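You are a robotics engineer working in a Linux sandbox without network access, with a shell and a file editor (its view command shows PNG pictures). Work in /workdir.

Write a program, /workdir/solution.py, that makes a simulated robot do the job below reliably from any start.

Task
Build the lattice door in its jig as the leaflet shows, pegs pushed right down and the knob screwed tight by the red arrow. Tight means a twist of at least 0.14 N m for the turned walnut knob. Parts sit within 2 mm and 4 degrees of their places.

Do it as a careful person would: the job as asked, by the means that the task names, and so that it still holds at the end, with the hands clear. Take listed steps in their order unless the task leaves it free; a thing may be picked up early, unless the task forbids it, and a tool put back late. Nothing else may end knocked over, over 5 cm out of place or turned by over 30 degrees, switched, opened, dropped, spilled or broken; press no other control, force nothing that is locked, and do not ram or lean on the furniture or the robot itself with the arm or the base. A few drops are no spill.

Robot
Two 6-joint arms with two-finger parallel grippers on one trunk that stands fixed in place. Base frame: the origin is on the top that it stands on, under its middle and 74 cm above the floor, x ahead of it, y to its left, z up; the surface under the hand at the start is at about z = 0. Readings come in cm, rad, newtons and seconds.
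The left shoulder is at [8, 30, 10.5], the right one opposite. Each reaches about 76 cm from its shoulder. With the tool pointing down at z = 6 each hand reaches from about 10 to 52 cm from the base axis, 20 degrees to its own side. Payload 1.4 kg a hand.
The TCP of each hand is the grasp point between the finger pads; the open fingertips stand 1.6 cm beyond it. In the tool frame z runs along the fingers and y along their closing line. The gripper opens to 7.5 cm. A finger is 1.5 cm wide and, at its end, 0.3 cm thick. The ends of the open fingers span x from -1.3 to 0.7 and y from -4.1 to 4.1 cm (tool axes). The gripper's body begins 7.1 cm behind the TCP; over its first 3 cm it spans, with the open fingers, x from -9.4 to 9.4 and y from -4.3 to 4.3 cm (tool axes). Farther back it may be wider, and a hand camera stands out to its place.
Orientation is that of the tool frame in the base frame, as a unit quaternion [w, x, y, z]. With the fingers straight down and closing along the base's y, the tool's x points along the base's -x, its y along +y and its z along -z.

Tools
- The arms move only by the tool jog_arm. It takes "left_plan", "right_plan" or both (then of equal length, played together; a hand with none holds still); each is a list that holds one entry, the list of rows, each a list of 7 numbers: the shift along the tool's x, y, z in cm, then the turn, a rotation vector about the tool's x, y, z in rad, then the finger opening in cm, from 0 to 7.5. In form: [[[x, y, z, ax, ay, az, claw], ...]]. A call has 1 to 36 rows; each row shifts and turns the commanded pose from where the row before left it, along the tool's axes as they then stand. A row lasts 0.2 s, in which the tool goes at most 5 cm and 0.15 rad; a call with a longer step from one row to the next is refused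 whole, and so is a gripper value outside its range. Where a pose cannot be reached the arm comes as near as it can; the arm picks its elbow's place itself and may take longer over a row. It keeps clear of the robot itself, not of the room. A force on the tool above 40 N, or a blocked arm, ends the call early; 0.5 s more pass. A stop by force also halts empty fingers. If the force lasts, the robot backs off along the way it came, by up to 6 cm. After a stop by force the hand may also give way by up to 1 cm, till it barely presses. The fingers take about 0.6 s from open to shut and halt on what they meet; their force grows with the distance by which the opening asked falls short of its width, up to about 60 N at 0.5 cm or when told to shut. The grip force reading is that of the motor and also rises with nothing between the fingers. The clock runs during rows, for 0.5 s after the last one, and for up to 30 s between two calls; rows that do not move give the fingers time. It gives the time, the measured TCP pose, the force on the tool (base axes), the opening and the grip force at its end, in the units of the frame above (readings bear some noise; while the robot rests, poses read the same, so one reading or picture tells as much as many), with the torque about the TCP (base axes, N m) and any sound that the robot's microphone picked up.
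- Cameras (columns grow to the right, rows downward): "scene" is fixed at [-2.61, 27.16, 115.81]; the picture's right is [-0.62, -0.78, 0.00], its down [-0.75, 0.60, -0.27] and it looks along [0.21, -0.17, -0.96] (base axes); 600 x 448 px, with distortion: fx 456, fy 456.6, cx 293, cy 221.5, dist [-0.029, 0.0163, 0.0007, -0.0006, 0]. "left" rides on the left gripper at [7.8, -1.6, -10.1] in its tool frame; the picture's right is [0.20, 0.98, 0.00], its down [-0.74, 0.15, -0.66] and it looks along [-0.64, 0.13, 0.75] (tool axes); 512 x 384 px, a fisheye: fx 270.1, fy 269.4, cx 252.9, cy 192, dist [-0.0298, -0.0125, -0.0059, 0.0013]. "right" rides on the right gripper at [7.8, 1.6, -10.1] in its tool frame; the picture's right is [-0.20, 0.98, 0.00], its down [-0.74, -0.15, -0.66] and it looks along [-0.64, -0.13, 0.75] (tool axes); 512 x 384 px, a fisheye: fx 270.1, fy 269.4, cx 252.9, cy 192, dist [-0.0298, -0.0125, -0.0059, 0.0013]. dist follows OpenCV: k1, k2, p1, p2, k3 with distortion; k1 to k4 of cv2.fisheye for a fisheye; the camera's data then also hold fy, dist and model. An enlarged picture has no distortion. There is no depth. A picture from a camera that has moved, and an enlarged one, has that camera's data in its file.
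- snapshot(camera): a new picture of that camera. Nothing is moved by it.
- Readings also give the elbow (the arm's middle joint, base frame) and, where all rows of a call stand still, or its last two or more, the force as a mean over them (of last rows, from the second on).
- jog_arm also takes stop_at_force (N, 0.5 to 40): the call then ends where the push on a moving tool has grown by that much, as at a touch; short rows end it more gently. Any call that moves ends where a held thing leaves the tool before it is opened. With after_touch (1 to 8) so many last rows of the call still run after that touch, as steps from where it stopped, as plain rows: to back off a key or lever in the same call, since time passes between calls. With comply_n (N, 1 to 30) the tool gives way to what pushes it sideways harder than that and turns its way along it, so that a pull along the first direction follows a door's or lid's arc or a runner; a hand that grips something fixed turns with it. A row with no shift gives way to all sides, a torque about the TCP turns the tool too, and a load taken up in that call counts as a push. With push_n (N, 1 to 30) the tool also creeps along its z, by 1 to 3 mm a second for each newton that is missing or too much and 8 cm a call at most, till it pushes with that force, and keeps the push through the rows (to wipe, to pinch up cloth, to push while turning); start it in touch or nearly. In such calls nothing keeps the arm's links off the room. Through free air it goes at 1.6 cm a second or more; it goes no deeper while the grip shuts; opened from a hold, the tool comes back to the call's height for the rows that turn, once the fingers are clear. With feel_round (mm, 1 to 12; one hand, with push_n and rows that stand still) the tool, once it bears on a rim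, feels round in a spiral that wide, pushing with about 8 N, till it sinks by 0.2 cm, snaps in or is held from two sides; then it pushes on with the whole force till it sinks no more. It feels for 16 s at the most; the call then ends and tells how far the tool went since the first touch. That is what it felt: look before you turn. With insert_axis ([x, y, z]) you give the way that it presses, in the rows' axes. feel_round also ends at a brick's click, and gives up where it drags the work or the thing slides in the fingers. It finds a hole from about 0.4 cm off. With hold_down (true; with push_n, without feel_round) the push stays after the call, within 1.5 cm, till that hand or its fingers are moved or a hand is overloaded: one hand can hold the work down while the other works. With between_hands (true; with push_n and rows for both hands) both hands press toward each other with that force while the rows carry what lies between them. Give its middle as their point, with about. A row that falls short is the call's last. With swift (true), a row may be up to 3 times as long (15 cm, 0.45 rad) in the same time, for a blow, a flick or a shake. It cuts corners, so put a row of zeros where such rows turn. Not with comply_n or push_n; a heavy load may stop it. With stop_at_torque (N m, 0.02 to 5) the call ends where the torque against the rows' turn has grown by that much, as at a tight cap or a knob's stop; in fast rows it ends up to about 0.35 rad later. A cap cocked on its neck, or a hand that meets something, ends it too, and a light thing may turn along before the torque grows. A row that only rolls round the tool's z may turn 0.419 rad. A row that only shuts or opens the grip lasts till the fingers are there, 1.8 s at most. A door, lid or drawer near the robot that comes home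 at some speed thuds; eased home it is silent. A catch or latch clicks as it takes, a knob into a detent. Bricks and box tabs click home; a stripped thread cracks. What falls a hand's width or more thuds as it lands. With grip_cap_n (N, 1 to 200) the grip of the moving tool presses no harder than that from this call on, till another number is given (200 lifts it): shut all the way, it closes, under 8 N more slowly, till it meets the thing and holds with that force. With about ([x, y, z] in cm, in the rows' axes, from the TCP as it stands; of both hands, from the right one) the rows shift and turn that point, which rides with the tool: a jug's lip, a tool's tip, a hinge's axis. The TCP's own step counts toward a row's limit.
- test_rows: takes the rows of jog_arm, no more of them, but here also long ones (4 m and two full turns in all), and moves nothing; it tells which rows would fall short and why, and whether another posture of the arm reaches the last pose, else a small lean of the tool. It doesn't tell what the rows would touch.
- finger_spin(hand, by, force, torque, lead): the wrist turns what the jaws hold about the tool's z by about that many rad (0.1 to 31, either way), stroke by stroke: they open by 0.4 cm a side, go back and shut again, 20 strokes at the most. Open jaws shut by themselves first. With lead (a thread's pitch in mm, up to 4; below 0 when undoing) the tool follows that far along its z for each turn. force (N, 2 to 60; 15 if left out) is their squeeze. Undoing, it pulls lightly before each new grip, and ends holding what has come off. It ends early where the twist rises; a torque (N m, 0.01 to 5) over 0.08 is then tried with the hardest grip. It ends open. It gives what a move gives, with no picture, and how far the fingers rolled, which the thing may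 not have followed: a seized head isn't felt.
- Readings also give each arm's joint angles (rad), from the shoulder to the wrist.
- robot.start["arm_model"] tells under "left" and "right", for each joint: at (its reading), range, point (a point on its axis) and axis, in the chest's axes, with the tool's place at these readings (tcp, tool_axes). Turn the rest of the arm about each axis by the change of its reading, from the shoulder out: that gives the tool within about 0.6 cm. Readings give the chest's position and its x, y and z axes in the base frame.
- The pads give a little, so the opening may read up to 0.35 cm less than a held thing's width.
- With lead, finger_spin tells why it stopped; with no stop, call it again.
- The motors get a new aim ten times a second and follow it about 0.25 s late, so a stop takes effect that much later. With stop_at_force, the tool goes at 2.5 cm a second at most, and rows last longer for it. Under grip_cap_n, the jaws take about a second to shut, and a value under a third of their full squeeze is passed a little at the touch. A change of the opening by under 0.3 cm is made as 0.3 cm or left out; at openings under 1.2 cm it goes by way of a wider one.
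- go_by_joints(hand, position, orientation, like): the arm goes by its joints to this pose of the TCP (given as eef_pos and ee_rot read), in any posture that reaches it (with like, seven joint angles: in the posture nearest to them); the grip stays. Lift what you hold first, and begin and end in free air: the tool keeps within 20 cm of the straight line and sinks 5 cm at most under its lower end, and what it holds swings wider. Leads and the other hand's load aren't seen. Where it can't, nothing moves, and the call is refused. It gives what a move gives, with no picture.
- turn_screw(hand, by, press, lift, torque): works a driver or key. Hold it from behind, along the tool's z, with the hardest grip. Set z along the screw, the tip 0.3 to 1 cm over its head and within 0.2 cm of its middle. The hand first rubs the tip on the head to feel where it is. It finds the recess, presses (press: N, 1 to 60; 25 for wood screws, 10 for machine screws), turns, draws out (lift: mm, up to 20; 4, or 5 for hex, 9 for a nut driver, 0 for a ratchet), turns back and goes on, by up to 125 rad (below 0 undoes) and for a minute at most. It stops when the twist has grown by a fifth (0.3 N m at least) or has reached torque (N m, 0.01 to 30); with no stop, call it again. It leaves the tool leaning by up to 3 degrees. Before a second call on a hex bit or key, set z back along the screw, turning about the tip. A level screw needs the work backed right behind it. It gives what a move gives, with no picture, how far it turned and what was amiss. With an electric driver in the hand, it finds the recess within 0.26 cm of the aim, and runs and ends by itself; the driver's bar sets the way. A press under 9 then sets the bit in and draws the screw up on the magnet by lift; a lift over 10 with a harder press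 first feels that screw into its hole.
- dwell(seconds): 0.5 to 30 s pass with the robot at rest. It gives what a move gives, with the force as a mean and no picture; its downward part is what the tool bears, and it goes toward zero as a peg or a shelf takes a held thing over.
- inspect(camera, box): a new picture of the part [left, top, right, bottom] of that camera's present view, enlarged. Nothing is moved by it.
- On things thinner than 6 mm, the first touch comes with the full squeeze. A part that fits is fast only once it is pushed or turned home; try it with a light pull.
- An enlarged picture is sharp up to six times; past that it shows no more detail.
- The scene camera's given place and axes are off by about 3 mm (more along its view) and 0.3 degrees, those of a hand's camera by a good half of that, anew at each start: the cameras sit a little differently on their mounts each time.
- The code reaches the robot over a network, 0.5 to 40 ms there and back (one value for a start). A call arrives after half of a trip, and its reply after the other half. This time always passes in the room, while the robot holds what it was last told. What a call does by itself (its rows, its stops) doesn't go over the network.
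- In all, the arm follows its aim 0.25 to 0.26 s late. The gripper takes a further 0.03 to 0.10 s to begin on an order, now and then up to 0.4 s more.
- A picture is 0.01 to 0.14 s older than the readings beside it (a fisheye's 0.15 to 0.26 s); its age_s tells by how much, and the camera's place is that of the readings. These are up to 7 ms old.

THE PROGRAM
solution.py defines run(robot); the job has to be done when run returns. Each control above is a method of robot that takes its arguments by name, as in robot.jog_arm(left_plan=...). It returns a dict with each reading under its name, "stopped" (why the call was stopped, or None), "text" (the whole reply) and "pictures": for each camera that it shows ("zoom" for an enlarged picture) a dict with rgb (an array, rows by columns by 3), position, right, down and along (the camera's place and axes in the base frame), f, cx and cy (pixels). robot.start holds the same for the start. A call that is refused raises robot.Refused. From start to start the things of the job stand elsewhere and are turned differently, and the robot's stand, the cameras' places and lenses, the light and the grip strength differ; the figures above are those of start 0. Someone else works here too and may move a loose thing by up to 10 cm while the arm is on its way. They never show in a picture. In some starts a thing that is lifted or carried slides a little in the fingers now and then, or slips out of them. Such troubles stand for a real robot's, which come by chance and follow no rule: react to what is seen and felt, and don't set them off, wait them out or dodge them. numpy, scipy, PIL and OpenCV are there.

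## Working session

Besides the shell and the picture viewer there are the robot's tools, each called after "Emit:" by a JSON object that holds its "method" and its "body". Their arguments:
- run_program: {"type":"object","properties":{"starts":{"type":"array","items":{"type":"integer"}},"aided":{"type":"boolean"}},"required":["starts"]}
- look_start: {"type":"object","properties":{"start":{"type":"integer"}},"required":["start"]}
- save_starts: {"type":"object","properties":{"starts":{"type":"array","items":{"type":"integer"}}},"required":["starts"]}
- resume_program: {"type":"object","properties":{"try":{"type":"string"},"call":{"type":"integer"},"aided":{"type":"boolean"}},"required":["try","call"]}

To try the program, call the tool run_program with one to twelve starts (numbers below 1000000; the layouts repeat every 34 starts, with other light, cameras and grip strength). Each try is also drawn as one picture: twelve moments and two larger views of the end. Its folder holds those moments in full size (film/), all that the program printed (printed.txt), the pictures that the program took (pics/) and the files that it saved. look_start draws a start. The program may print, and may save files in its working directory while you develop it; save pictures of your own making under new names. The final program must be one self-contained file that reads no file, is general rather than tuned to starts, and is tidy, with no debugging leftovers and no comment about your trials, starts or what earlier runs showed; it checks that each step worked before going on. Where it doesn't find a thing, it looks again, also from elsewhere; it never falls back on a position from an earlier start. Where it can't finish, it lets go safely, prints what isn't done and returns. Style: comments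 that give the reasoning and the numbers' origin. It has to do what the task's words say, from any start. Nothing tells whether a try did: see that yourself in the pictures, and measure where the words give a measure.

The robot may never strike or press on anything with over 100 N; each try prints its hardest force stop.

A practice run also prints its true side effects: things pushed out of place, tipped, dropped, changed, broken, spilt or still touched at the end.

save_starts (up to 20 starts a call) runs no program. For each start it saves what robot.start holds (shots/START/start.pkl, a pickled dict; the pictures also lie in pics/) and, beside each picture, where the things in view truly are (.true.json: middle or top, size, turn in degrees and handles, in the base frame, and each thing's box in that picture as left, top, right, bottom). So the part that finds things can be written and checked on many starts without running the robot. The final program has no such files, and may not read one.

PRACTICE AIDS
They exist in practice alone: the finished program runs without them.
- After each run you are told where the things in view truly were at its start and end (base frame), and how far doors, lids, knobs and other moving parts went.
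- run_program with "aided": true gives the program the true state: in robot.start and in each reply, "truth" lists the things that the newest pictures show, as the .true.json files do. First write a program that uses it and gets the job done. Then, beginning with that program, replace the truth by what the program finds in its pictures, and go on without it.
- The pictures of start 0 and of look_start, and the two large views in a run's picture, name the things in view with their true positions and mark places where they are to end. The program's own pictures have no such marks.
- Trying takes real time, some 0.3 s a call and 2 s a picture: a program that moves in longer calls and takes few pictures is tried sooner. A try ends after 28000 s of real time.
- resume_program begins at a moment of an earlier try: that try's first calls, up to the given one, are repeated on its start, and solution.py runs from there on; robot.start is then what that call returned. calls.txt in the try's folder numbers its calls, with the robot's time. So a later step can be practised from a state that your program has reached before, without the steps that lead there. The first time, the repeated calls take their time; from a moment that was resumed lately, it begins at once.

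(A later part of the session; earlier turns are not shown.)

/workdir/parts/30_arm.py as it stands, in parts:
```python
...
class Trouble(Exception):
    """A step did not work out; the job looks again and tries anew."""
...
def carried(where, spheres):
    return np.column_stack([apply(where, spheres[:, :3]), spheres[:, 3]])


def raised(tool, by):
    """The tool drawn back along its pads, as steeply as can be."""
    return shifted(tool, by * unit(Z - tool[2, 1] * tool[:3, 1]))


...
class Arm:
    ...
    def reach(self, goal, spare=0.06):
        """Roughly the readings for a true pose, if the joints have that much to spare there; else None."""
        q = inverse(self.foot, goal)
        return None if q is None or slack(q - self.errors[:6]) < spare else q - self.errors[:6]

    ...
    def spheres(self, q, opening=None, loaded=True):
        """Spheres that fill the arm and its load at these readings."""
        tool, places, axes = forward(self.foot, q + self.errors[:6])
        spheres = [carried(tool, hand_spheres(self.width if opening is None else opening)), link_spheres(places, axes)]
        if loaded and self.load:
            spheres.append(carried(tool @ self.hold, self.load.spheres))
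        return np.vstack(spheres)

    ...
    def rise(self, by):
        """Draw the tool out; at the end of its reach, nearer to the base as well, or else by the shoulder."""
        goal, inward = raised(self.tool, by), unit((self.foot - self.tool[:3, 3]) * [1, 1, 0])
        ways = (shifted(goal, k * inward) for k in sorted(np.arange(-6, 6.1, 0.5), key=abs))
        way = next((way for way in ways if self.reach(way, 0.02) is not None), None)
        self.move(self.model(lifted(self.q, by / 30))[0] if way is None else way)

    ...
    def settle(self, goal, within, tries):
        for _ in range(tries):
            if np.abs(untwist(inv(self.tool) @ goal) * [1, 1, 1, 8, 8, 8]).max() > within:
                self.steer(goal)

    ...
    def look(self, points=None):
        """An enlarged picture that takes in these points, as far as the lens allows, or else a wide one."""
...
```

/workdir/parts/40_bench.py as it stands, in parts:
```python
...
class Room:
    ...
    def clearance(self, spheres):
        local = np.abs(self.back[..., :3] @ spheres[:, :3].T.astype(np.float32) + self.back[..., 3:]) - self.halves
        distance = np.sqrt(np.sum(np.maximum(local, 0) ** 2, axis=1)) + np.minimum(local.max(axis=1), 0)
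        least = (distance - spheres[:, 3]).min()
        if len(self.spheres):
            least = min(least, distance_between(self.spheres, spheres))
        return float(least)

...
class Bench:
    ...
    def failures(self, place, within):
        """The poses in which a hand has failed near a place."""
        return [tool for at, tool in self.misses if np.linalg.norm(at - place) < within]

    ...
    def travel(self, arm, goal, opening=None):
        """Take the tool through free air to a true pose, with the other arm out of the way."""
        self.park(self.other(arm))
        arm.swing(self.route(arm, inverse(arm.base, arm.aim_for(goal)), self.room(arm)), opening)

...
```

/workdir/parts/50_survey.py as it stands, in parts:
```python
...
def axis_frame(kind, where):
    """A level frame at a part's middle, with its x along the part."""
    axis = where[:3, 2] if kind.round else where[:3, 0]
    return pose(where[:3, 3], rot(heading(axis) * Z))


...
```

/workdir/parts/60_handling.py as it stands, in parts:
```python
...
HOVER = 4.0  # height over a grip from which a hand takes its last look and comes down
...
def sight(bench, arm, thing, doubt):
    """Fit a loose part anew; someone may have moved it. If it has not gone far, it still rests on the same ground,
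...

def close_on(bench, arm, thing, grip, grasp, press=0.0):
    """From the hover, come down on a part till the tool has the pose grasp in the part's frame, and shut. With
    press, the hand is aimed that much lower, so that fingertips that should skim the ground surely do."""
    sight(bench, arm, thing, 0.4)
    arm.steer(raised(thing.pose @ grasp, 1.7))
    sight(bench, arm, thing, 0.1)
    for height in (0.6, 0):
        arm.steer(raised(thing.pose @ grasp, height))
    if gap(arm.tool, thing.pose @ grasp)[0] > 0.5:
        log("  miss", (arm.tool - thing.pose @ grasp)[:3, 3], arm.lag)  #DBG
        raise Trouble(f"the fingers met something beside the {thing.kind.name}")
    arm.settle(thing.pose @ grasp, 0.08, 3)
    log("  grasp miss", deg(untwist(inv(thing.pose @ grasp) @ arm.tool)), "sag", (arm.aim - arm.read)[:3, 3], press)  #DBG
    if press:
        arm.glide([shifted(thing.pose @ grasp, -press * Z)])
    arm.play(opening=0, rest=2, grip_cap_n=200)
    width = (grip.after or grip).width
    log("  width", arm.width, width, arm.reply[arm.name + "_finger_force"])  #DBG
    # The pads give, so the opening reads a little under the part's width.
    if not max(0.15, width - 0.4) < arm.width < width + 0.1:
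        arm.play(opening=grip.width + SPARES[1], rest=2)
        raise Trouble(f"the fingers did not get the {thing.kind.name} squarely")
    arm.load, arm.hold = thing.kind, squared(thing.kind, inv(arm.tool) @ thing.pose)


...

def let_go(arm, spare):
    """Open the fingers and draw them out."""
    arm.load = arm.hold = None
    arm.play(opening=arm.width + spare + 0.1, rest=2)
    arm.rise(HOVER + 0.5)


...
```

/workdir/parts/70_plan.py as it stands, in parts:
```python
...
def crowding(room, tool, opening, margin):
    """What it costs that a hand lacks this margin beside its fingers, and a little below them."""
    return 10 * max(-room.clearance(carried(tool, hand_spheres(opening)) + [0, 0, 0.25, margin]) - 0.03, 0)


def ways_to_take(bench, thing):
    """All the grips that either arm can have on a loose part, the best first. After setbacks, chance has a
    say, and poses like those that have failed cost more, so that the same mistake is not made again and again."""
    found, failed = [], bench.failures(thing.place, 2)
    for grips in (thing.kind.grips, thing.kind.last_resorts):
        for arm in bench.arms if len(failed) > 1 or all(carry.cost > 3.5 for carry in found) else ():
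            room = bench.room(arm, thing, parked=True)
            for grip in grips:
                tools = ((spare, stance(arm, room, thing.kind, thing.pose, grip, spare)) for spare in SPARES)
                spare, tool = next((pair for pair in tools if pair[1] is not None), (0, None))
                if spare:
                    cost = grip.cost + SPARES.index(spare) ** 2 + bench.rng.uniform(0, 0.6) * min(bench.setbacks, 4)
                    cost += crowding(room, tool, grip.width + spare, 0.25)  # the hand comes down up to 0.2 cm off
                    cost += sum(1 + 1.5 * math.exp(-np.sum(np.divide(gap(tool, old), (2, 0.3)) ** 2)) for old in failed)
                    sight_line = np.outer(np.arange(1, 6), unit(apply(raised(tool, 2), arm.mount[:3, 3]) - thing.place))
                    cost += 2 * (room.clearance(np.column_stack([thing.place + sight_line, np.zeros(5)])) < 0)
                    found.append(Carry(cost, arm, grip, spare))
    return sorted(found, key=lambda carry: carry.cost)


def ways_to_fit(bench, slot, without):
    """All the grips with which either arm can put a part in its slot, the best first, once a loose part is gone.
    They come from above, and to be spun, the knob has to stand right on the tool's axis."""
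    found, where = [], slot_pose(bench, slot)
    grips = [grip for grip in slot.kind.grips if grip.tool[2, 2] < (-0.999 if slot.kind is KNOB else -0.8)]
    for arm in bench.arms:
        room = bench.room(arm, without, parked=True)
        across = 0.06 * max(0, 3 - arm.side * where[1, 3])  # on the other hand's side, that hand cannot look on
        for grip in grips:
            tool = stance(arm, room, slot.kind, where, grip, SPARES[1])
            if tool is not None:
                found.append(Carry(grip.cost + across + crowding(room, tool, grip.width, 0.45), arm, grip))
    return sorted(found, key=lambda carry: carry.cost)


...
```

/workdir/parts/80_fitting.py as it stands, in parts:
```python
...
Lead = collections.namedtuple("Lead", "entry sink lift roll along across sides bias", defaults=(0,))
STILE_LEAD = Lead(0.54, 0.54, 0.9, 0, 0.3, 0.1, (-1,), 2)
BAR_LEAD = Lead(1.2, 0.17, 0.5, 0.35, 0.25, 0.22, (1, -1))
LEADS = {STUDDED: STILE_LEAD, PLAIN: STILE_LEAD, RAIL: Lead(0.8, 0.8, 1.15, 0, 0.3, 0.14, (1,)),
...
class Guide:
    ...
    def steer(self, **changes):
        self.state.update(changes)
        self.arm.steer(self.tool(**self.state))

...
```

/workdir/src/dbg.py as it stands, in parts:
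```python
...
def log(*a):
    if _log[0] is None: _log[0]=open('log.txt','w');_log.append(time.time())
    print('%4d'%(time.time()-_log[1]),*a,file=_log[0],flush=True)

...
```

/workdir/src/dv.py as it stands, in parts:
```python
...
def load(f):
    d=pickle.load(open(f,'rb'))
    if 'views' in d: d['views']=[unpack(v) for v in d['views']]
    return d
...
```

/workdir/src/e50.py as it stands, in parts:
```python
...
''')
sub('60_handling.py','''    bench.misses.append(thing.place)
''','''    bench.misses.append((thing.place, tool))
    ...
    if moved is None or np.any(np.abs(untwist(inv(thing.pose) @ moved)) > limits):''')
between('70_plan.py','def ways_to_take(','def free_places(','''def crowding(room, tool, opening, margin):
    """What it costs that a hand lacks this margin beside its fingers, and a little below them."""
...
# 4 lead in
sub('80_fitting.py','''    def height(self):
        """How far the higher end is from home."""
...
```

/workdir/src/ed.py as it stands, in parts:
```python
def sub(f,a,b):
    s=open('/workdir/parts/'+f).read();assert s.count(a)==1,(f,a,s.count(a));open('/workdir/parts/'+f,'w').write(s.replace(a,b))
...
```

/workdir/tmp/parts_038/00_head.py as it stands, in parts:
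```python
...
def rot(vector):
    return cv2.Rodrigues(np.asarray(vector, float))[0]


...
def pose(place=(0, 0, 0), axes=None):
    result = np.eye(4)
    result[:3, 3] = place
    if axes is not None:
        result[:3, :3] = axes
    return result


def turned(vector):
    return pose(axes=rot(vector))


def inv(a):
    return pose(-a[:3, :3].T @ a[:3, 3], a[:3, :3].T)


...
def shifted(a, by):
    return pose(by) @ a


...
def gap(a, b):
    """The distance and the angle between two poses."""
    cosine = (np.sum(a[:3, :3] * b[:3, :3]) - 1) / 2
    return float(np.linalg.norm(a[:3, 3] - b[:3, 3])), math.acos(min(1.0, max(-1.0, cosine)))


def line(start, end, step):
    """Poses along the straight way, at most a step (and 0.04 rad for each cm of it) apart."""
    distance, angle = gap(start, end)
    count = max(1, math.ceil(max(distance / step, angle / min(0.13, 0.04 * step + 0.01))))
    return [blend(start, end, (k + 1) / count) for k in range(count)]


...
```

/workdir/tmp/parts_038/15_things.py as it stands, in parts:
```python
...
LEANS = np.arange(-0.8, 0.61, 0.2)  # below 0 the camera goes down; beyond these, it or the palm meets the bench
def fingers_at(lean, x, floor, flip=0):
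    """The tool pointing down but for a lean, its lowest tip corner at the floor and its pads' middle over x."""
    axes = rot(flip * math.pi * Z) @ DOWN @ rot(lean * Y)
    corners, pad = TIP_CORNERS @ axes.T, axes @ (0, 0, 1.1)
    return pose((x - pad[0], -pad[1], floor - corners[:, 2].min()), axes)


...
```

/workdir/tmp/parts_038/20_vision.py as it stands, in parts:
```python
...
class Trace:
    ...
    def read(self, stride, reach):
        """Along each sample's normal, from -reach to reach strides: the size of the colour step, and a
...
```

```bash
cd /workdir; cat src/dbg.py; cat src/t25.py; cat src/stub.py | head -80; ls src
```

```text
import pickle, time
from PIL import Image
np.set_printoptions(precision=3,suppress=True,linewidth=200)
def draw(view,traces=(),k=1,gain=1.3):
    im=cv2.resize(np.clip(view.rgb*float(gain),0,255).astype(np.uint8),None,fx=k,fy=k,interpolation=cv2.INTER_CUBIC)
    for t in traces:
        if t.view is not view: continue
        ag=getattr(t,'agreed',np.ones(len(t.pixels)))
        for p,a in zip(t.pixels,ag):
            cv2.circle(im,tuple(int(round(x)) for x in ((p+.5)*k-.5)*16),16,(0,255,0) if a>.3 else (255,255,0) if a>.1 else (255,0,0),-1,cv2.LINE_AA,4)
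    return im
_n=[0]
def dump(tag,view,*fits):
    if tag in NODUMP: return
    _n[0]+=1
    Image.fromarray(draw(view,[t for f in fits if f for t in f.traces])).save('d%04d_%s.jpg'%(_n[0],tag),quality=88)
def deg(six): return np.r_[six[:3],np.degrees(six[3:])]

VIEWS=[]
def keep_view(arm,view):
    view.arm=arm.name;view.number=len(VIEWS);view.q=arm.q;view.width=arm.width;VIEWS.append(view)
def pack(v):
    return dict(rgb=v.rgb,f=v.f,cx=v.centre[0],cy=v.centre[1],camera=v.camera,pal=(v.palette.offset,v.palette.gain,v.palette.doubt),balls=v.balls,
      blockers=[(1 if s is FINGERS[1] else -1 if s is FINGERS[-1] else 0,w,m) for s,w,m in v.blockers if s in (FINGERS[1],FINGERS[-1],PALM)],arm=v.arm,q=v.q,width=v.width,seed=tuple(getattr(v,'seed',())))
def unpack(d):
    p=Palette();p.offset,p.gain,p.doubt=d['pal']
    v=View(d,d['camera'],p,[(FINGERS[k] if k else PALM,w,m) for k,w,m in d['blockers']]);v.balls=d['balls'];v.arm=d['arm'];v.q=d['q'];v.width=d['width'];v.seed=d.get('seed');return v
def save(name,**k): pickle.dump(k,open(name,'wb'))
_log=[None]
def log(*a):
    if _log[0] is None: _log[0]=open('log.txt','w');_log.append(time.time())
    print('%4d'%(time.time()-_log[1]),*a,file=_log[0],flush=True)

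class Counted:
    def __init__(s,robot,n=0,limit=3600): watchdog(limit);s.r=robot;s.n=n;s.start=robot.start;s.Refused=robot.Refused
    def __getattr__(s,k):
        f=getattr(s.r,k)
        def g(**a):
            s.n+=1;return f(**a)
        return g
def _ids(robot):
    o={'robot':robot,'Bench':Bench,'Arm':Arm,'Thing':Thing,'Palette':Palette}
    for i,k in enumerate(KINDS): o['k%d'%i]=k
    for i,k in enumerate(s for st in STEPS for s in st): o['s%d'%i]=k
    return o
def checkpoint(bench,tag):
    robot=bench.arms[0].robot;ids={id(v):k for k,v in _ids(robot).items()}
    class P(pickle.Pickler):
        def persistent_id(s,o): return ids.get(id(o))
    for a in bench.arms: a.reply={k:v for k,v in a.reply.items() if k!='pictures'}
    with open('cp_%d.pkl'%robot.n,'wb') as f: P(f).dump(bench)
    log('CHECKPOINT',robot.n,tag)
def restore(robot,path):
    ids=_ids(robot)
    class U(pickle.Unpickler):
        def persistent_load(s,k): return ids[k]
    if robot is not None: robot.n=int(path.split('_')[-1][:-4])
    return U(open(path,'rb')).load()
def face(t):
    up=t.pose[2,:3];k=np.abs(up).argmax();return ('+' if up[k]>0 else '-')+'xyz'[k]
def inventory(bench):
    log([sum(t.kind is k for t in bench.loose) for k in KINDS],' '.join('%s%s(%.0f,%.0f,%.1f)'%(t.kind.name[:3],face(t),*t.place) for t in bench.loose))
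NODUMP=('align','spot','mount','side')
import signal, threading, os, sys
def watchdog(seconds):
    def boom(*a): raise SystemExit('watchdog')
    try: signal.signal(signal.SIGALRM,boom);signal.alarm(seconds)
    except ValueError: pass
    t=threading.Timer(seconds+20,lambda:os._exit(3));t.daemon=True;t.start()
exec(open('/workdir/src/stub.py').read())
S.log=lambda *a:None
NAME={'studded cherry stile':STUDDED,'plain cherry stile':PLAIN,'cherry door rail':RAIL,'long lattice bar':LONG,'short lattice bar':SHORT,'pointed walnut brace':BRACE,'walnut peg':PEG}
L=pickle.load(open('tmp/layouts.pkl','rb'))
def layout(s):
    b=blank(L[s]['y0']);b.jig=pose((34.1,L[s]['y0'],0));b.tray=b.jig@pose((-.6,-31.6,0));b.leaflet=(b.jig@pose((23,2,0),rot(0.52*Y))@pose((7.7,0,15)),(8,22,16))
    for a in b.arms: a.play([forward(a.base,b.home(a))[0]])
    g=Room(b.fixtures(False))
    for t in L[s]['things']:
        k=NAME[t['name']];c=np.array(t['centre'])-.4*Z*(k is STUDDED);yaw=math.radians(t['yaw']);q=round(t['tilt']/90)
        if k is PEG: w=pose(c,rot(yaw*Z)@rot(q*math.pi/2*Y))
        else: w=rest_on(g,c,yaw,k,turned(q*math.pi/2*X));w[2,3]=c[2]
        b.loose.append(Thing(k,w));b.loose[-1].t=t
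    return b
def simulate(b,s):
    out=[]
    for step in STEPS:
        for slot in step:
            for n in range(4):
                th=[t for t in b.loose if t.kind is slot.kind];o=()
                if not th: break
                t0=time.time()
                for e in (1,4):
                    o=plan(b,th,slot,e)
                    if o: break
                if not o:
                    out.append('\n    NONE %s %s'%(slot.kind.name,[(np.round(t.place,1).tolist(),round(math.degrees(heading(axis_frame(t.kind,t.pose)[:3,0]))),face(t),len(ways_to_take(b,t))) for t in th]));b.loose.remove(th[0]);break
                c,t=o
                out.append('%s%s%.1f%s%s%s'%(slot.kind.name[0],c.arm.name[0].upper(),c.cost,'' if c.target is None else 'H' if c.relay else '>','!'*(e>1),'n'*SPARES.index(c.spare)+('' if any(c.grip is g for g in t.kind.grips) else '[%s %.0f,%.0f]'%('cant' if c.grip.after else 'end',*t.place[:2])))+('(%ds)'%(time.time()-t0) if time.time()-t0>5 else ''))
                if c.target is None: b.loose.remove(t);break
                t.pose=c.target
            b.placed[slot]=Thing(slot.kind,b.jig@slot.pose)
    print(s,'y%d'%b.jig[1,3],' '.join(o for o in out if not re.fullmatch(r'.[LR][012]\.\d>?',o)),flush=True)
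import re
if __name__=='__main__':
    for s in map(int,sys.argv[1:]): simulate(layout(s),s)
import sys,pickle,time,json,glob
sys.path.insert(0,'/workdir')
import solution as S
from solution import *
S.log=lambda *a:None
class Rb:
    Refused=KeyError
    def test_rows(s,**k): return dict(text='every row is in reach')
    def __init__(s,n): s.start=pickle.load(open(f'/workdir/shots/{n}/start.pkl','rb'))
def play(self,aims=(),opening=None,rest=1,**k):
    if opening is not None: self.opening=opening
    self.width=self.opening if not self.load else self.width
    aims=list(aims)
    if aims: self.aim=aims[-1];self.note(self.aim)
Arm.play=play
def blank(y0,n=0):
    b=Bench(Rb(n));b.jig=pose((34,y0,0));b.tray=pose((33,y0-30,0))
    b.leaflet=(pose((60,y0+5,0),rot(0.52*Y))@pose((7.7,0,15)),(8,22,16))
    for a in b.arms: a.errors[:]=0;a.play([forward(a.base,b.home(a))[0]])
    return b
c1.py
c10.py
c11.py
c12.py
c2.py
c3.py
c4.py
c5.py
c6.py
c7.py
c8.py
c9.py
dbg.py
dv.py
e1.py
e10.py
e11.py
e12.py
e13.py
e14.py
e15.py
e16.py
e2.py
e3.py
e4.py
e5.py
e50.py
e6.py
e7.py
e8.py
e9.py
ed.py
kin0.py
l1.py
m1.py
names.py
plot.py
r1.py
s40.py
s41.py
s42.py
s43.py
stub.py
t1.py
t10.py
t11.py
t12.py
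t13.py
t14.py
t15.py
t16.py
t17.py
t18.py
t19.py
t2.py
t20.py
t21.py
t22.py
t23.py
t24.py
t25.py
t26.py
t27.py
t3.py
t4.py
t5.py
t6.py
t7.py
t8.py
t9.py
xlib.py
xv.py
```

```bash
cd /workdir; ls runs/039_start32 | grep -v jpg; grep -n "CHECKPOINT\|TROUBLE\|CARRY\|miss\|width" runs/039_start32/log.txt | tail -40; cat src/e16.py src/r1.py | head -60
```

```text
calls.txt
cp_1009.pkl
cp_1387.pkl
cp_1841.pkl
cp_2853.pkl
cp_335.pkl
cp_565.pkl
cp_723.pkl
film
film.png
log.txt
pics
printed.txt
scan.pkl
solution.py
535:1374   width 0.44 0.5 59.2
539:1423 CARRY short bar left cost 0.3 +z [16.207 -6.838  0.6  ] None  spare 2.0  
542:1429   grasp miss [ 0.008  0.03  -0.035 -0.03   0.027  0.305] sag [-0.087 -0.052 -0.313] 0.0
543:1430   width 0.41 0.5 59.0
576:1467 CHECKPOINT 2853 brace
577:1478 CARRY brace right cost 1.0 +z [ 26.403 -25.496   1.5  ] None  spare 2.0  
580:1482   grasp miss [-0.001 -0.028 -0.025  0.128 -0.175 -0.084] sag [-0.113 -0.113 -0.27 ] 0.0
581:1482   width 0.3 0.4 59.1
611:1515 CARRY brace right cost 2.1 +z [ 53.071 -35.994   0.6  ] [18.923 -1.026  0.6  ]  spare 2.0  
614:1519   grasp miss [ 0.038  0.017  0.07   0.064  0.177 -0.018] sag [ 0.024 -0.019 -0.31 ] 0.0
615:1519   width 0.3 0.4 59.4
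619:1547 CARRY brace left cost 0.3 +z [18.947 -0.981  0.6  ] None  spare 2.0  
622:1552   grasp miss [ 0.025  0.02   0.031  0.036  0.179 -0.003] sag [-0.004 -0.226 -0.236] 0.0
623:1552   width 0.3 0.4 59.2
649:1585 CARRY brace left cost 2.1 +z [52.345  1.052  0.6  ] None  spare 2.0  
652:1589   grasp miss [-0.023  0.028 -0.036  0.07  -0.15  -0.052] sag [-0.217 -0.262 -0.31 ] 0.0
653:1589   width 0.28 0.4 59.4
686:1632 CARRY brace right cost 3.8 +z [39.059  1.07   0.6  ] [18.923 -1.026  0.6  ]  spare 1.0 resort cant
689:1637   grasp miss [-0.087  0.086  0.017 -0.32  -0.094  0.008] sag [-0.258 -0.208 -0.642] 0.0
690:1638   width 0.0 0.4 45.5
691:1638 TROUBLE the fingers did not get the brace squarely
712:1697 TROUBLE no brace was to be had
731:1748 TROUBLE no brace was to be had
752:1804 TROUBLE no brace was to be had
773:1861 TROUBLE no brace was to be had
792:1908 TROUBLE no brace was to be had
813:1962 TROUBLE no brace was to be had
831:2009 TROUBLE no brace was to be had
851:2059 TROUBLE no brace was to be had
874:2114 TROUBLE no brace was to be had
891:2158 TROUBLE no brace was to be had
912:2204 TROUBLE no brace was to be had
933:2254 TROUBLE no brace was to be had
951:2296 TROUBLE no brace was to be had
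971:2343 TROUBLE no brace was to be had
995:2395 TROUBLE no brace was to be had
1020:2445 TROUBLE no brace was to be had
1040:2491 TROUBLE no brace was to be had
1061:2540 TROUBLE no brace was to be had
1079:2582 TROUBLE no brace was to be had
exec(open('/workdir/src/ed.py').read())
sub('50_survey.py','''    open_slots = [slot.kind for step in STEPS for slot in step if slot not in bench.placed]
    return {kind: open_slots.count(kind)''','''    needed = [slot.kind for step in STEPS for slot in step if slot not in bench.placed]
    return {kind: needed.count(kind)''')
exec(open('/workdir/src/stub.py').read())
S.log=lambda *a:print(*a);S.dump=lambda *a:None
run=sys.argv[1];d=pickle.load(open('/workdir/runs/%s/scan.pkl'%run,'rb'))
V=[unpack(v) for v in d['views']];b=blank(d['jig'][1,3]);b.jig,b.tray,b.leaflet=d['jig'],d['tray'],d['leaflet']
groups=[]
for v in V:
    if v.seed:
        if groups and np.allclose(groups[-1][0].seed[1],v.seed[1]): groups[-1].append(v)
        else: groups.append([v])
S.bearings=lambda *a:None
Arm.locate=lambda *a,**k:None
for g in groups:
    q=list(g)
    b.go_to_one=lambda *a:bool(q)
    b.view=lambda *a:q.pop(0)
    b.vantages=lambda *a:[]
    seed=Strip(*g[0].seed)
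    if all(covered(t,seed)<1 for t in b.loose): examine(b,seed,KINDS)
    else: print('skip',seed.middle)
inventory(b)
```

```bash
cd /workdir; python3 - <<'E'
import pickle,numpy as np
L=pickle.load(open('tmp/layouts.pkl','rb'))
for s in (5,9,15,22,29,32):
    print(s,L[s]['y0'])
    for t in L[s]['things']:
        c=np.array(t['centre']);d=c[1]-L[s]['y0']
        if -19.5<d<-14 and c[2]<1.5: print('   ',t['name'],np.round(c,2),round(d,2),round(t['yaw']),round(t['tilt']))
E
cat parts/20_vision.py
```

```text
5 22.1
    short lattice bar [48.7  5.2  0.6] -16.9 -97 0
    pointed walnut brace [32.7  6.2  0.6] -15.9 178 0
9 -17.9
    long lattice bar [ 22.9 -33.9   0.6] -16.0 -179 0
15 22.1
    short lattice bar [37.7  5.   1.2] -17.1 11 26
22 22.1
    long lattice bar [41.9  5.3  0.3] -16.8 2 90
29 2.1
    pointed walnut brace [ 41.2 -14.7   0.7] -16.8 -127 101
32 17.1
    pointed walnut brace [51.6  1.   0.6] -16.1 -79 0
    pointed walnut brace [38.2  1.5  0.6] -15.6 176 0
# ------------------------------------------------------------------------------------------------ vision

# Materials as log(R/G), log(G/B) with their scatter, and the range of log(G) about that of lit plywood.
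# Adding 14 to the 8-bit values undoes the toe of the sRGB curve, so that shade leaves these ratios alone.
COLOURS = np.array([
    (-0.048, 0.028, 0.030, -1.40, -0.10),  # mat
    (0.040, 0.050, 0.040, -2.50, -0.80),  # black
    (-0.138, -0.057, 0.030, -0.70, 0.40),  # blue
    (0.163, 0.329, 0.040, -0.90, 0.35),  # plywood
    (0.273, 0.426, 0.045, -1.00, 0.30),  # beech
    (0.515, 0.415, 0.055, -1.40, -0.10),  # cherry
    (0.305, 0.230, 0.055, -2.00, -0.50),  # walnut
    (0.110, 0.205, 0.035, -0.60, 0.60),  # maple
    (0.028, 0.056, 0.030, -0.50, 0.80),  # white
    (0.220, 0.850, 0.120, -1.60, 0.50),  # brass
], np.float32)
# Side faces take on the colour of what lies beside them, so each material may partly pass for some others.
KIN = np.eye(OTHER + 1, dtype=np.float32)
KIN[MAPLE, [PLY, BEECH, WHITE]] = 0.35, 0.35, 0.5
KIN[WALNUT, [CHERRY, BLACK]] = 0.45, 0.25
KIN[CHERRY, WALNUT] = 0.3


def chroma(rgb):
    return np.log(rgb + np.float32(14)) @ np.array([[1, 0, 0], [-1, 1, 1], [0, -1, 0]], np.float32)


class Palette:
    """Tells materials apart for one camera, whose cast and gain are taken from the jig's plywood and panel."""

    def __init__(self):
        self.offset, self.gain, self.doubt = np.array([0, 0, math.log(150)], np.float32), 1.0, 2.0

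    def learn(self, plywood, panel):
        plywood, panel = chroma(plywood), chroma(panel)
        span = COLOURS[PLY, :2] - COLOURS[BLUE, :2]
        self.gain = float((plywood - panel)[:2] @ span / (span @ span))
        middle = (plywood + panel)[:2] / 2 - self.gain * (COLOURS[PLY, :2] + COLOURS[BLUE, :2]) / 2
        self.offset, self.doubt = np.array([*middle, plywood[2]], np.float32), 1.0

    def shares(self, rgb):
        """The likelihood of each material, along a new last axis."""
        c = (chroma(rgb) - self.offset)[..., None]
        hue = (c[..., 0, :] / self.gain - COLOURS[:, 0]) ** 2 + (c[..., 1, :] / self.gain - COLOURS[:, 1]) ** 2
        light = np.maximum(np.maximum(COLOURS[:, 3] - c[..., 2, :], c[..., 2, :] - COLOURS[:, 4]), 0)
        misfit = (hue / COLOURS[:, 2] ** 2 + (light / 0.12) ** 2) / self.doubt ** 2
        weight = (1 + misfit / 8) ** -5
        weight = np.concatenate([weight, np.full_like(weight[..., :1], 0.002)], axis=-1)
        return weight / weight.sum(axis=-1, keepdims=True)


def shaded(eye, points, balls):
    """Which points lie behind one of these spheres as seen from an eye."""
    rays, hidden = points - eye, np.zeros(len(points), bool)
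    lengths = np.linalg.norm(rays, axis=1)
    for ball, radius in zip(balls[:, :3] - eye, balls[:, 3]):
        ahead = np.clip(rays @ ball / lengths, 0, lengths)
        hidden |= (ball @ ball + ahead * (ahead - 2 * rays @ ball / lengths) < radius ** 2) & (ahead > 0)
    return hidden


class View:
    """A picture without distortion, the pose of its camera, and the bodies of the robot that block it."""

    def __init__(self, picture, camera, palette, blockers=()):
        self.rgb, self.f = picture["rgb"], picture["f"]
        self.centre = np.array([picture["cx"], picture["cy"]])
        self.camera, self.palette, self.blockers = camera, palette, list(blockers)
        self.size, self.balls = np.array(self.rgb.shape[1::-1]), np.zeros((0, 4))

    def project(self, points):
        local = apply(inv(self.camera), points)
        return self.centre + self.f * local[..., :2] / np.maximum(local[..., 2:], 0.1)

    def inside(self, pixels, border=2):
        return np.all((pixels >= border) & (pixels <= self.size - 1 - border), axis=-1)

    def rays(self, pixels):
        flat = (np.asarray(pixels, float) - self.centre) / self.f
        return unit(flat @ self.camera[:3, :2].T + self.camera[:3, 2])

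    def on_level(self, pixels, height):
        rays = self.rays(pixels)
        return self.camera[:3, 3] + rays * ((height - self.camera[2, 3]) / np.minimum(rays[..., 2:], -0.02))

    def hidden(self, points, bodies=()):
        """Which points are behind one of the bodies, each a (shape, pose, margin), or behind the robot."""
        hidden = shaded(self.camera[:3, 3], points, self.balls)
        for shape, where, margin in itertools.chain(bodies, self.blockers):
            back = inv(where)
            hidden |= shape.hides(apply(back, self.camera[:3, 3]), apply(back, points), margin)
        return hidden

    def colours(self, pixels, blur=0.0):
        image = cv2.GaussianBlur(self.rgb, (0, 0), blur) if blur else self.rgb
        grid = np.ascontiguousarray(pixels, np.float32)
        return cv2.remap(image.astype(np.float32), grid, None, cv2.INTER_LINEAR, borderMode=cv2.BORDER_REPLICATE)


class Trace:
    """The edge samples of some bodies that show in one view, and how they slide across themselves in the
    picture when all the bodies move by a small twist in a given frame."""

    def __init__(self, view, bodies, frame, others):
        eye, found = view.camera[:3, 3], []
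        for number, (shape, where) in enumerate(bodies):
            rows = shape.rows
            sight = unit(apply(inv(where), eye) - rows[:, :3])
            one, other = np.sum(rows[:, 6:9] * sight, axis=1), np.sum(rows[:, 9:12] * sight, axis=1)
            outline = ((one > 0) != (other > 0)) & ~shape.hollow
            # A crease beside a face that is seen almost edge-on merges with the outline next to it.
            crease = np.where(shape.hollow, np.sum(shape.hollow_face * sight, axis=1), np.minimum(one, other)) > 0.08
            shows = outline | (crease & ~shape.smooth)
            rows, axes = rows[shows], where[:3, :3].T
            found.append(np.column_stack([apply(where, rows[:, :3]), rows[:, 3:6] @ axes,
                                          (rows[:, 6:9] + rows[:, 9:12]) @ axes, rows[:, 12], outline[shows],
                                          np.full(len(rows), number), np.flatnonzero(shows)]))
        found = np.vstack(found)
        found = found[view.inside(view.project(found[:, :3]), 3)]
        found = found[~view.hidden(found[:, :3], [(shape, where, -0.01) for shape, where in bodies] + list(others))]
        self.view, self.points, self.pixels = view, found[:, :3], view.project(found[:, :3])
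        self.material, self.body, self.row = (found[:, k].astype(int) for k in (9, 11, 12))
        self.outline = found[:, 10] > 0
        along = (view.project(self.points + 0.01 * found[:, 3:6]) - self.pixels) * 100
        self.length = np.linalg.norm(along, axis=1)
        self.weight = np.minimum(self.length / 4, 1)  # samples less than 4 px apart tell the same thing
        self.along = unit(along)
        across = self.along[:, ::-1] * [1, -1]
        local = apply(inv(view.camera), self.points)
        push = np.column_stack([across, -np.sum(across * local[:, :2], axis=1) / local[:, 2]]) * view.f / local[:, 2:]
        push = push @ view.camera[:3, :3].T
        outward = np.where(np.sum(push * found[:, 6:9], axis=1) < 0, -1.0, 1.0)[:, None]
        self.across, push = across * outward, push * outward @ frame[:3, :3]
        self.slide = np.hstack([push, np.cross(apply(inv(frame), self.points), push)])

    def read(self, stride, reach):
        """Along each sample's normal, from -reach to reach strides: the size of the colour step, and a
        response from 0 to 1 that tells how much the place looks like this edge of this material."""
        steps = np.arange(-reach - 2, reach + 3) * stride
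        sideways = self.along * np.clip(self.length / 4, 0.5, 1.5 * stride)[:, None]
        grid = self.pixels[:, None] + steps[:, None] * self.across[:, None]
        grid = np.vstack([grid - sideways[:, None], grid, grid + sideways[:, None]])
        colour = self.view.colours(grid, 0.5 * stride if stride > 1 else 0).reshape(3, -1, len(steps), 3).mean(axis=0)
        own = (self.view.palette.shares(colour) @ KIN[self.material, :, None])[..., 0]
        within, beyond = own[:, :-4], own[:, 4:]
        self.step = np.linalg.norm(colour[:, 3:-1] - colour[:, 1:-3], axis=2)
        contrast = self.step / (colour[:, 2:-2].mean(axis=2) + 30)
        edge = contrast ** 2 / (contrast ** 2 + 0.12 ** 2)
        crest = self.step / (cv2.dilate(self.step, np.ones((1, 3))) + 1e-6)
        edge *= crest ** 2
        fits = np.where(self.outline[:, None], within * (1 - 0.5 * beyond), 0.8 * np.sqrt(within * beyond))
        fits[self.material == OTHER] = 0.7
        self.response = edge * (0.15 + 0.85 * fits)


class Fit:
    """The result of match: the motion found, its covariance, and how well the edges then agree."""

    def __init__(self, motion, covariance=None, score=0.0, support=0.0, traces=()):
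        self.motion, self.covariance, self.score, self.support, self.traces = motion, covariance, score, support, traces
        self.sound = score > 0.16 + 4 / (support + 1)  # few samples agree by chance more easily


def search(slide, response, weight, mean, covariance, rng):
    """The twist that puts the most samples on edges: a cross-entropy search, then a sweep along each main
    axis, since the few samples that fix a long part along its length count little in the search."""
    count, width = response.shape
    start = np.arange(count) * width
    root = np.linalg.cholesky(covariance)
    slide, weighted = (slide @ root).astype(np.float32), (response * weight[:, None]).astype(np.float32)
    centre = np.linalg.solve(root, mean)

    def merit(tries, table):
        index = np.clip(tries.astype(np.float32) @ slide.T + width / 2, 0, width - 1).astype(np.int32)
        return table.ravel()[index + start].sum(axis=1) - 0.15 * np.sum((tries - centre) ** 2, axis=1)

    best, spread = np.zeros(6), np.eye(6)
    for blur in (1.6, 1.3, 1.0, 0.8):
        table = cv2.GaussianBlur(weighted, (9, 1), blur) * blur
        tries = np.vstack([np.zeros(6), best, best + rng.standard_normal((300, 6)) @ spread.T])
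        elite = tries[np.argsort(-merit(tries, table))[:20]]
        best = elite[0]
        spread = np.linalg.cholesky((elite - best).T @ (elite - best) / len(elite) + 1e-4 * np.eye(6))
    for axis in np.tile(np.linalg.eigh(slide.T @ slide)[1].T[::-1], (2, 1)):
        tries = best + np.linspace(-1, 1, 41)[:, None] ** 3 * 3 * axis
        best = tries[np.argmax(merit(tries, table))]
    return root @ best


def polish(traces, reach, mean, covariance, start):
    """Robust least squares on the nearest edge crests, found to a fraction of a pixel. Blur makes dark things
    look slimmer and bright ones stouter, so a seventh unknown lets the whole outline swell."""
    slide, step, response, weight, outline = (np.concatenate([getattr(t, name) for t in traces])
                                              for name in ("slide", "step", "response", "weight", "outline"))
    left, here, right = step[:, :-2], step[:, 1:-1], step[:, 2:]
    crests = np.arange(1 - reach, reach) + 0.5 * (left - right) / np.minimum(left - 2 * here + right, -1e-6)
    strength = np.where((here >= left) & (here > right), response[:, 1:-1], 0)
    slide, mean, found = np.column_stack([slide, outline]), np.append(mean, 0), np.append(start, 0)
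    prior, each = block_diag(np.linalg.inv(covariance), 1 / 0.3 ** 2), np.arange(len(slide))
    for width in (1.5, 1.2, 0.9, 0.7, 0.6, 0.6):
        pull = strength * np.exp(-0.5 * ((crests - (slide @ found)[:, None]) / width) ** 2)
        nearest = pull.argmax(axis=1)
        # A good crest is true to 0.4 px; twice that allows for errors that do not average out along an edge.
        trust = weight * pull[each, nearest] / 0.8 ** 2
        information = slide.T @ (trust[:, None] * slide) + prior
        found = np.linalg.solve(information, slide.T @ (trust * crests[each, nearest]) + prior @ mean)
    agreed = (strength * np.exp(-0.5 * (crests - (slide @ found)[:, None]) ** 2)).max(axis=1)
    for trace, share in zip(traces, np.split(agreed, np.cumsum([len(t.weight) for t in traces])[:-1])):
        trace.agreed = share
    for trace, b in zip(traces, np.split(crests[each, nearest] - slide @ found, np.cumsum([len(t.weight) for t in traces])[:-1])): trace.miss, trace.swell = b, found[6]  #DBG
    return found[:6], np.linalg.inv(information)[:6, :6], float(agreed @ weight), float(weight.sum())


def match(views, bodies, frame, doubt, others=()):
    """Find the common motion of the bodies, each a (shape, pose), that lays their edges on those in the
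    views. doubt holds the standard deviations (or the covariance) of that motion's twist in the given frame."""
    prior = np.diag(np.square(doubt)) if np.ndim(doubt) == 1 else doubt
    rng, total, window, result = np.random.default_rng(0), np.eye(4), prior, Fit(np.eye(4))
    settled = 0
    for _ in range(7):
        motion = frame @ total @ inv(frame)
        moved = [(shape, motion @ where) for shape, where in bodies]
        traces = [t for t in (Trace(view, moved, frame @ total, others) for view in views) if len(t.weight)]
        if sum(len(t.weight) for t in traces) < 6:
            return Fit(np.eye(4))
        slide = np.vstack([t.slide for t in traces])
        scatter = np.percentile(np.sqrt(np.sum(slide @ window * slide, axis=1)), 85)
        stride, mean = max(1.0, scatter / 5), -untwist(total)
        reach = 4 if settled else int(np.clip(3 * scatter / stride + 2, 5, 15))
        for trace in traces:
            trace.read(stride, reach)
        six = np.zeros(6)
        if not settled:
            six = search(slide / stride, np.vstack([t.response for t in traces]),
                         np.concatenate([t.weight for t in traces]), mean if window is prior else six, window, rng)
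        if stride > 1:
            # What is left to search is about a stride across the edges, and no more than before along them.
            left = np.linalg.inv(slide.T @ slide / len(slide) / (0.9 * stride) ** 2 + np.linalg.inv(window))
            total, window = total @ twist(six), (left + left.T) / 2
            continue
        six, covariance, agreed, weight = polish(traces, reach, mean, prior, six)
        total = total @ twist(six)
        result = Fit(frame @ total @ inv(frame), covariance, agreed / weight, weight, traces)
        settled += 1
        if np.abs(slide @ six).max() < 1.0 or settled > 2:
            break
        window = 0.01 * window if scatter > 0.5 else window
    return result
```

```bash
cd /workdir; ls -d runs/03[6-9]*; for r in $(ls -d runs/03[6-9]_start{15,22,9,5,29} 2>/dev/null); do echo == $r; tail -3 $r/printed.txt | cut -c1-200; grep -n "TROUBLE\|resort" $r/log.txt | cut -c1-200 | head -24; done
```

```text
runs/036_start1
runs/037_start0
runs/037_start13
runs/037_start14
runs/037_start15
runs/037_start2
runs/037_start22
runs/037_start29
runs/037_start3
runs/037_start30
runs/037_start5
runs/037_start8
runs/037_start9
runs/038_start1
runs/038_start10
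runs/038_start11
runs/038_start12
runs/038_start14
runs/038_start15
runs/038_start16
runs/038_start22
runs/038_start30
runs/038_start4
runs/038_start6
runs/038_start7
runs/039_start17
runs/039_start18
runs/039_start19
runs/039_start20
runs/039_start21
runs/039_start23
runs/039_start25
runs/039_start26
runs/039_start27
runs/039_start28
runs/039_start32
runs/039_start33
== runs/037_start15
watchdog
52: 376 TROUBLE the studded stile is not where it was
763:1362 TROUBLE the peg does not go in
1128:1840 TROUBLE the long bar is not where it was
1202:2073 TROUBLE the short bar is not where it was
1219:2287 TROUBLE the short bar is not where it was
1257:2378 TROUBLE the short bar is not where it was
== runs/037_start22
Stopped, as no peg was to be had. Not fitted: 1 x peg, 2 x long bar, 3 x short bar, 4 x brace, 1 x knob
273: 705 TROUBLE the peg is not where it was
287: 743 TROUBLE the peg is not where it was
334: 865 TROUBLE no peg was to be had
340: 927 TROUBLE no peg was to be had
347: 934 TROUBLE the fingers met something beside the peg
354: 997 TROUBLE no peg was to be had
359:1050 TROUBLE no peg was to be had
364:1107 TROUBLE no peg was to be had
367:1158 TROUBLE no peg was to be had
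374:1164 TROUBLE the fingers met something beside the peg
383:1241 TROUBLE no peg was to be had
389:1303 TROUBLE no peg was to be had
393:1351 TROUBLE no peg was to be had
398:1404 TROUBLE no peg was to be had
== runs/037_start29
The door is built.
467:1053 TROUBLE the left arm was stopped: stopped in row 4 (left hand): the held thing left the tool; the commanded pose is now the measured one
471:1068 TROUBLE the long bar is not where it was
480:1131 TROUBLE no long bar was to be had
486:1182 TROUBLE no long bar was to be had
493:1245 TROUBLE no long bar was to be had
497:1316 TROUBLE no long bar was to be had
819:2017 TROUBLE the fingers met something beside the brace
== runs/037_start5
The door is built.
146: 508 TROUBLE the rail is not where it was
422: 941 TROUBLE the short bar is not where it was
510:1199 CARRY short bar right cost 4.7 +z [ 19.56  -13.736   0.526] [16.08   3.682  0.6  ]  spare 0.55 resort cant
517:1210 TROUBLE the fingers met something beside the short bar
562:1306 TROUBLE the brace is not where it was
650:1502 CARRY brace left cost 2.8 +z [30.966  6.964  0.6  ] [12.935  0.834  0.6  ]  spare 2.0 resort 
751:1639 TROUBLE there is no free way for the right arm
== runs/037_start9
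The door is built.
507:1282 TROUBLE the short bar is not where it was
711:1638 CARRY brace right cost 3.4 +z [ 55.995 -66.307   0.6  ] [ 10.62  -62.008   0.6  ]  spare 2.0 resort 
== runs/038_start15
watchdog
430:1302 TROUBLE the fingers met something beside the short bar
537:1688 TROUBLE no short bar was to be had
560:1770 TROUBLE no short bar was to be had
574:1819 TROUBLE no short bar was to be had
592:1879 TROUBLE no short bar was to be had
593:1882 CARRY short bar right cost 14.9 -y [38.2    7.162  0.25 ] [18.677 -0.075  0.6  ] RELAY spare 0.55 resort 
597:1892 TROUBLE the fingers met something beside the short bar
626:1982 TROUBLE no short bar was to be had
639:2033 TROUBLE no short bar was to be had
640:2036 CARRY short bar right cost 14.4 -y [38.18   7.145  0.25 ] [18.677 -0.075  0.6  ] RELAY spare 0.55 resort 
644:2044 TROUBLE the fingers met something beside the short bar
668:2116 TROUBLE no short bar was to be had
669:2118 CARRY short bar right cost 17.4 -y [38.185  7.162  0.25 ] [18.677 -0.075  0.6  ] RELAY spare 0.55 resort 
829:2532 TROUBLE the brace is not to be seen in the fingers
874:2629 TROUBLE the knob is not where it was
== runs/038_start22
watchdog
304:1018 TROUBLE the peg is not where it was
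310:1048 TROUBLE the peg is not where it was
317:1069 TROUBLE the peg is not where it was
323:1090 TROUBLE the peg is not where it was
329:1109 TROUBLE the peg is not where it was
335:1130 TROUBLE the peg is not where it was
344:1152 TROUBLE the fingers met something beside the peg
406:1290 TROUBLE the peg is not where it was
480:1443 TROUBLE the fingers met something beside the long bar
490:1467 TROUBLE the fingers met something beside the long bar
500:1488 TROUBLE the fingers met something beside the long bar
510:1512 TROUBLE the fingers met something beside the long bar
520:1536 TROUBLE the fingers met something beside the long bar
644:1920 CARRY short bar right cost 3.1 +z [ 60.416 -20.047   0.6  ] [16.731 11.236  0.6  ]  spare 2.0 resort cant
690:2116 TROUBLE the brace is not where it was
782:2352 TROUBLE the brace is not where it was
886:2549 TROUBLE the fingers met something beside the knob
904:2582 TROUBLE no knob was to be had
```

```bash
cd /workdir; cp -r parts tmp/parts_039; cat > src/e60.py <<'E'
exec(open('/workdir/src/ed.py').read())
sub('80_fitting.py','BAR_LEAD = Lead(1.2, 0.17, 0.5, 0.35, 0.25, 0.22, (1, -1))','BAR_LEAD = Lead(1.2, 0.17, 0.5, 0.35, 0.14, 0.22, (1, -1))')
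sub('60_handling.py','''def close_on(bench, arm, thing, grip, grasp, press=0.0):
    """From the hover, come down on a part till the tool has the pose grasp in the part's frame, and shut. With
    press, the hand is aimed that much lower, so that fingertips that should skim the ground surely do."""
    sight(bench, arm, thing, 0.4)
''','''def come_down(bench, arm, thing, grasp):
    """From the hover, come down by sight till the tool has the pose grasp in a part's frame."""
    sight(bench, arm, thing, 0.4)
''')
sub('60_handling.py','''        raise Trouble(f"the fingers met something beside the {thing.kind.name}")
    arm.settle(''','''        raise Trouble(f"the fingers met something beside the {thing.kind.name}")


def close_on(bench, arm, thing, grip, grasp, press=0.0):
    """Come down on a part and shut. With press, the hand is aimed that much lower, so that fingertips that should
    skim the ground surely do."""
    come_down(bench, arm, thing, grasp)
    arm.settle(''')
sub('60_handling.py','''def let_go(arm, spare):''','''def shove(bench, arm, thing, start, behind, end):
    """Push a part along with the shut fingertips, through these poses in its frame. They go a centimetre at a
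    time and give up once they trail by as much, so the soft arm never presses hard. The part then needs a look."""
    bench.misses.append((thing.place, thing.pose @ start))
    bench.travel(arm, raised(thing.pose @ start, HOVER), 0)
    bench.loose.remove(thing)
    bench.hints.append(thing.place)
    come_down(bench, arm, thing, start)
    for goal in thing.pose @ np.array([behind] + line(behind, end, 1)):
        arm.steer(goal, 0.2)
        log("  shove", (arm.tool - goal)[:3, 3], arm.reply[arm.name + "_wrist_force"])  #DBG
        if gap(arm.tool, goal)[0] > 1:
            break
    arm.rise(HOVER + 1)


def let_go(arm, spare):''')
sub('70_plan.py','''def ways_to_take(bench, thing):
    """All the grips that either arm can have on a loose part, the best first. After setbacks, chance has a
    say, and poses like those that have failed cost more, so that the same mistake is not made again and again."""
''','''def wariness(bench, tool, failed):
    """After setbacks, chance has a say, and poses like those that have failed cost more, so that the same mistake
    is not made again and again."""
    likeness = (math.exp(-np.sum(np.divide(gap(tool, old), (2, 0.3)) ** 2)) for old in failed)
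    return bench.rng.uniform(0, 0.6) * min(bench.setbacks, 4) + len(failed) + 1.5 * sum(likeness)


def ways_to_take(bench, thing):
    """All the grips that either arm can have on a loose part, the best first."""
''')
sub('70_plan.py','''SPARES.index(spare) ** 2 + bench.rng.uniform(0, 0.6) * min(bench.setbacks, 4)''','''SPARES.index(spare) ** 2 + wariness(bench, tool, failed)''')
sub('70_plan.py','''                    cost += sum(1 + 1.5 * math.exp(-np.sum(np.divide(gap(tool, old), (2, 0.3)) ** 2)) for old in failed)
''','')
sub('70_plan.py','''def ways_to_fit(bench, slot, without):''','''def pushers(bench, thing, rear):
    """The best few ways to bring the shut fingertips down behind a part, whose end has the frame rear: each a cost,
    an arm, the tool's pose in that frame, and by how much it first keeps off a wall. They should push with a
    finger's broad outer face rather than with their narrow edges."""
    found, failed = [], bench.failures(thing.place, 2)
    for arm in bench.arms:
        room = bench.room(arm, parked=True)
        for quarter, lean, cant in itertools.product(range(4), LEANS, (-0.4, -0.2, 0, 0.2, 0.4)):
            tool = pose((-1.2, 0, 0.12), rot(quarter * math.pi / 2 * Z) @ rot(cant * X)) @ fingers_at(lean, 0, 0)
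            for aside in (0, 0.7, -0.7):
                start = rear @ shifted(tool, aside * Y)
                if passable(arm, room, [raised(start, HOVER), start]) and crowding(room, start, 0, 0.2) == 0:
                    cost = 2 * math.hypot(lean, cant) + 1.5 * (quarter % 2 == 0) + wariness(bench, start, failed)
                    found.append((cost + len(failed), arm, tool, aside))
                    break
    return sorted(found, key=lambda entry: entry[0])[:16]


def passable(arm, room, tools):
    """Whether the shut hand can go through these poses."""
    postures = [arm.reach(tool, 0.1) for tool in tools]
    return all(q is not None and room.clearance(arm.spheres(q, 0, False)) > -0.05 for q in postures)


def ways_to_shove(bench, thing):
    """A part that lies against a wall leaves no room for a finger beside it. These are the shortest pushes from
    either end that bring it where it can be taken: out of a gap, or with its rear end drifting off the wall."""
    kind, rooms = thing.kind, {arm: bench.room(arm, thing, parked=True) for arm in bench.arms}
    for frame in axis_frame(kind, thing.pose) @ np.array([np.eye(4), turned(math.pi * Z)]):
        xs, _, zs, radii = carried(inv(frame) @ thing.pose, kind.spheres).T
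        half = (radii - xs).max()
        rear = frame @ pose((-half, 0, (zs - radii)[xs < xs.min() + 0.3].min()))
        starts, found = pushers(bench, thing, rear), []
        for length in (4, 7, 10, 14):
            for drift in np.array([0, 0.7, -0.7, 1.4, -1.4]) * (not found):
                after = rear @ pose((length, drift, 0), rot(-math.atan2(drift, 2 * half) * Z)) @ inv(rear) @ thing.pose
                for cost, arm, tool, aside in starts:
                    ways = [rear @ shifted(tool, by) for by in (aside * Y, 0 * Y, (length + 0.8, drift + aside / 2, 0))]
                    if passable(arm, rooms[arm], line(ways[0], ways[2], 1)):
                        before, thing.pose = thing.pose, after
                        takes, thing.pose = ways_to_take(bench, thing), before
                        if takes and takes[0].cost < 4:
                            found.append(Shove(3 + cost + 0.5 * takes[0].cost, arm, inv(thing.pose) @ np.array(ways)))
                        break
        yield from found


def ways_to_fit(bench, slot, without):''')
E
cat src/ed.py
```

```text
def sub(f,a,b):
    s=open('/workdir/parts/'+f).read();assert s.count(a)==1,(f,a,s.count(a));open('/workdir/parts/'+f,'w').write(s.replace(a,b))
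def between(f,a,z,b):
    s=open('/workdir/parts/'+f).read();assert s.count(a)==1,(f,a,s.count(a));i=s.index(a);j=s.index(z,i+1) if z else len(s);open('/workdir/parts/'+f,'w').write(s[:i]+b+s[j:])
```

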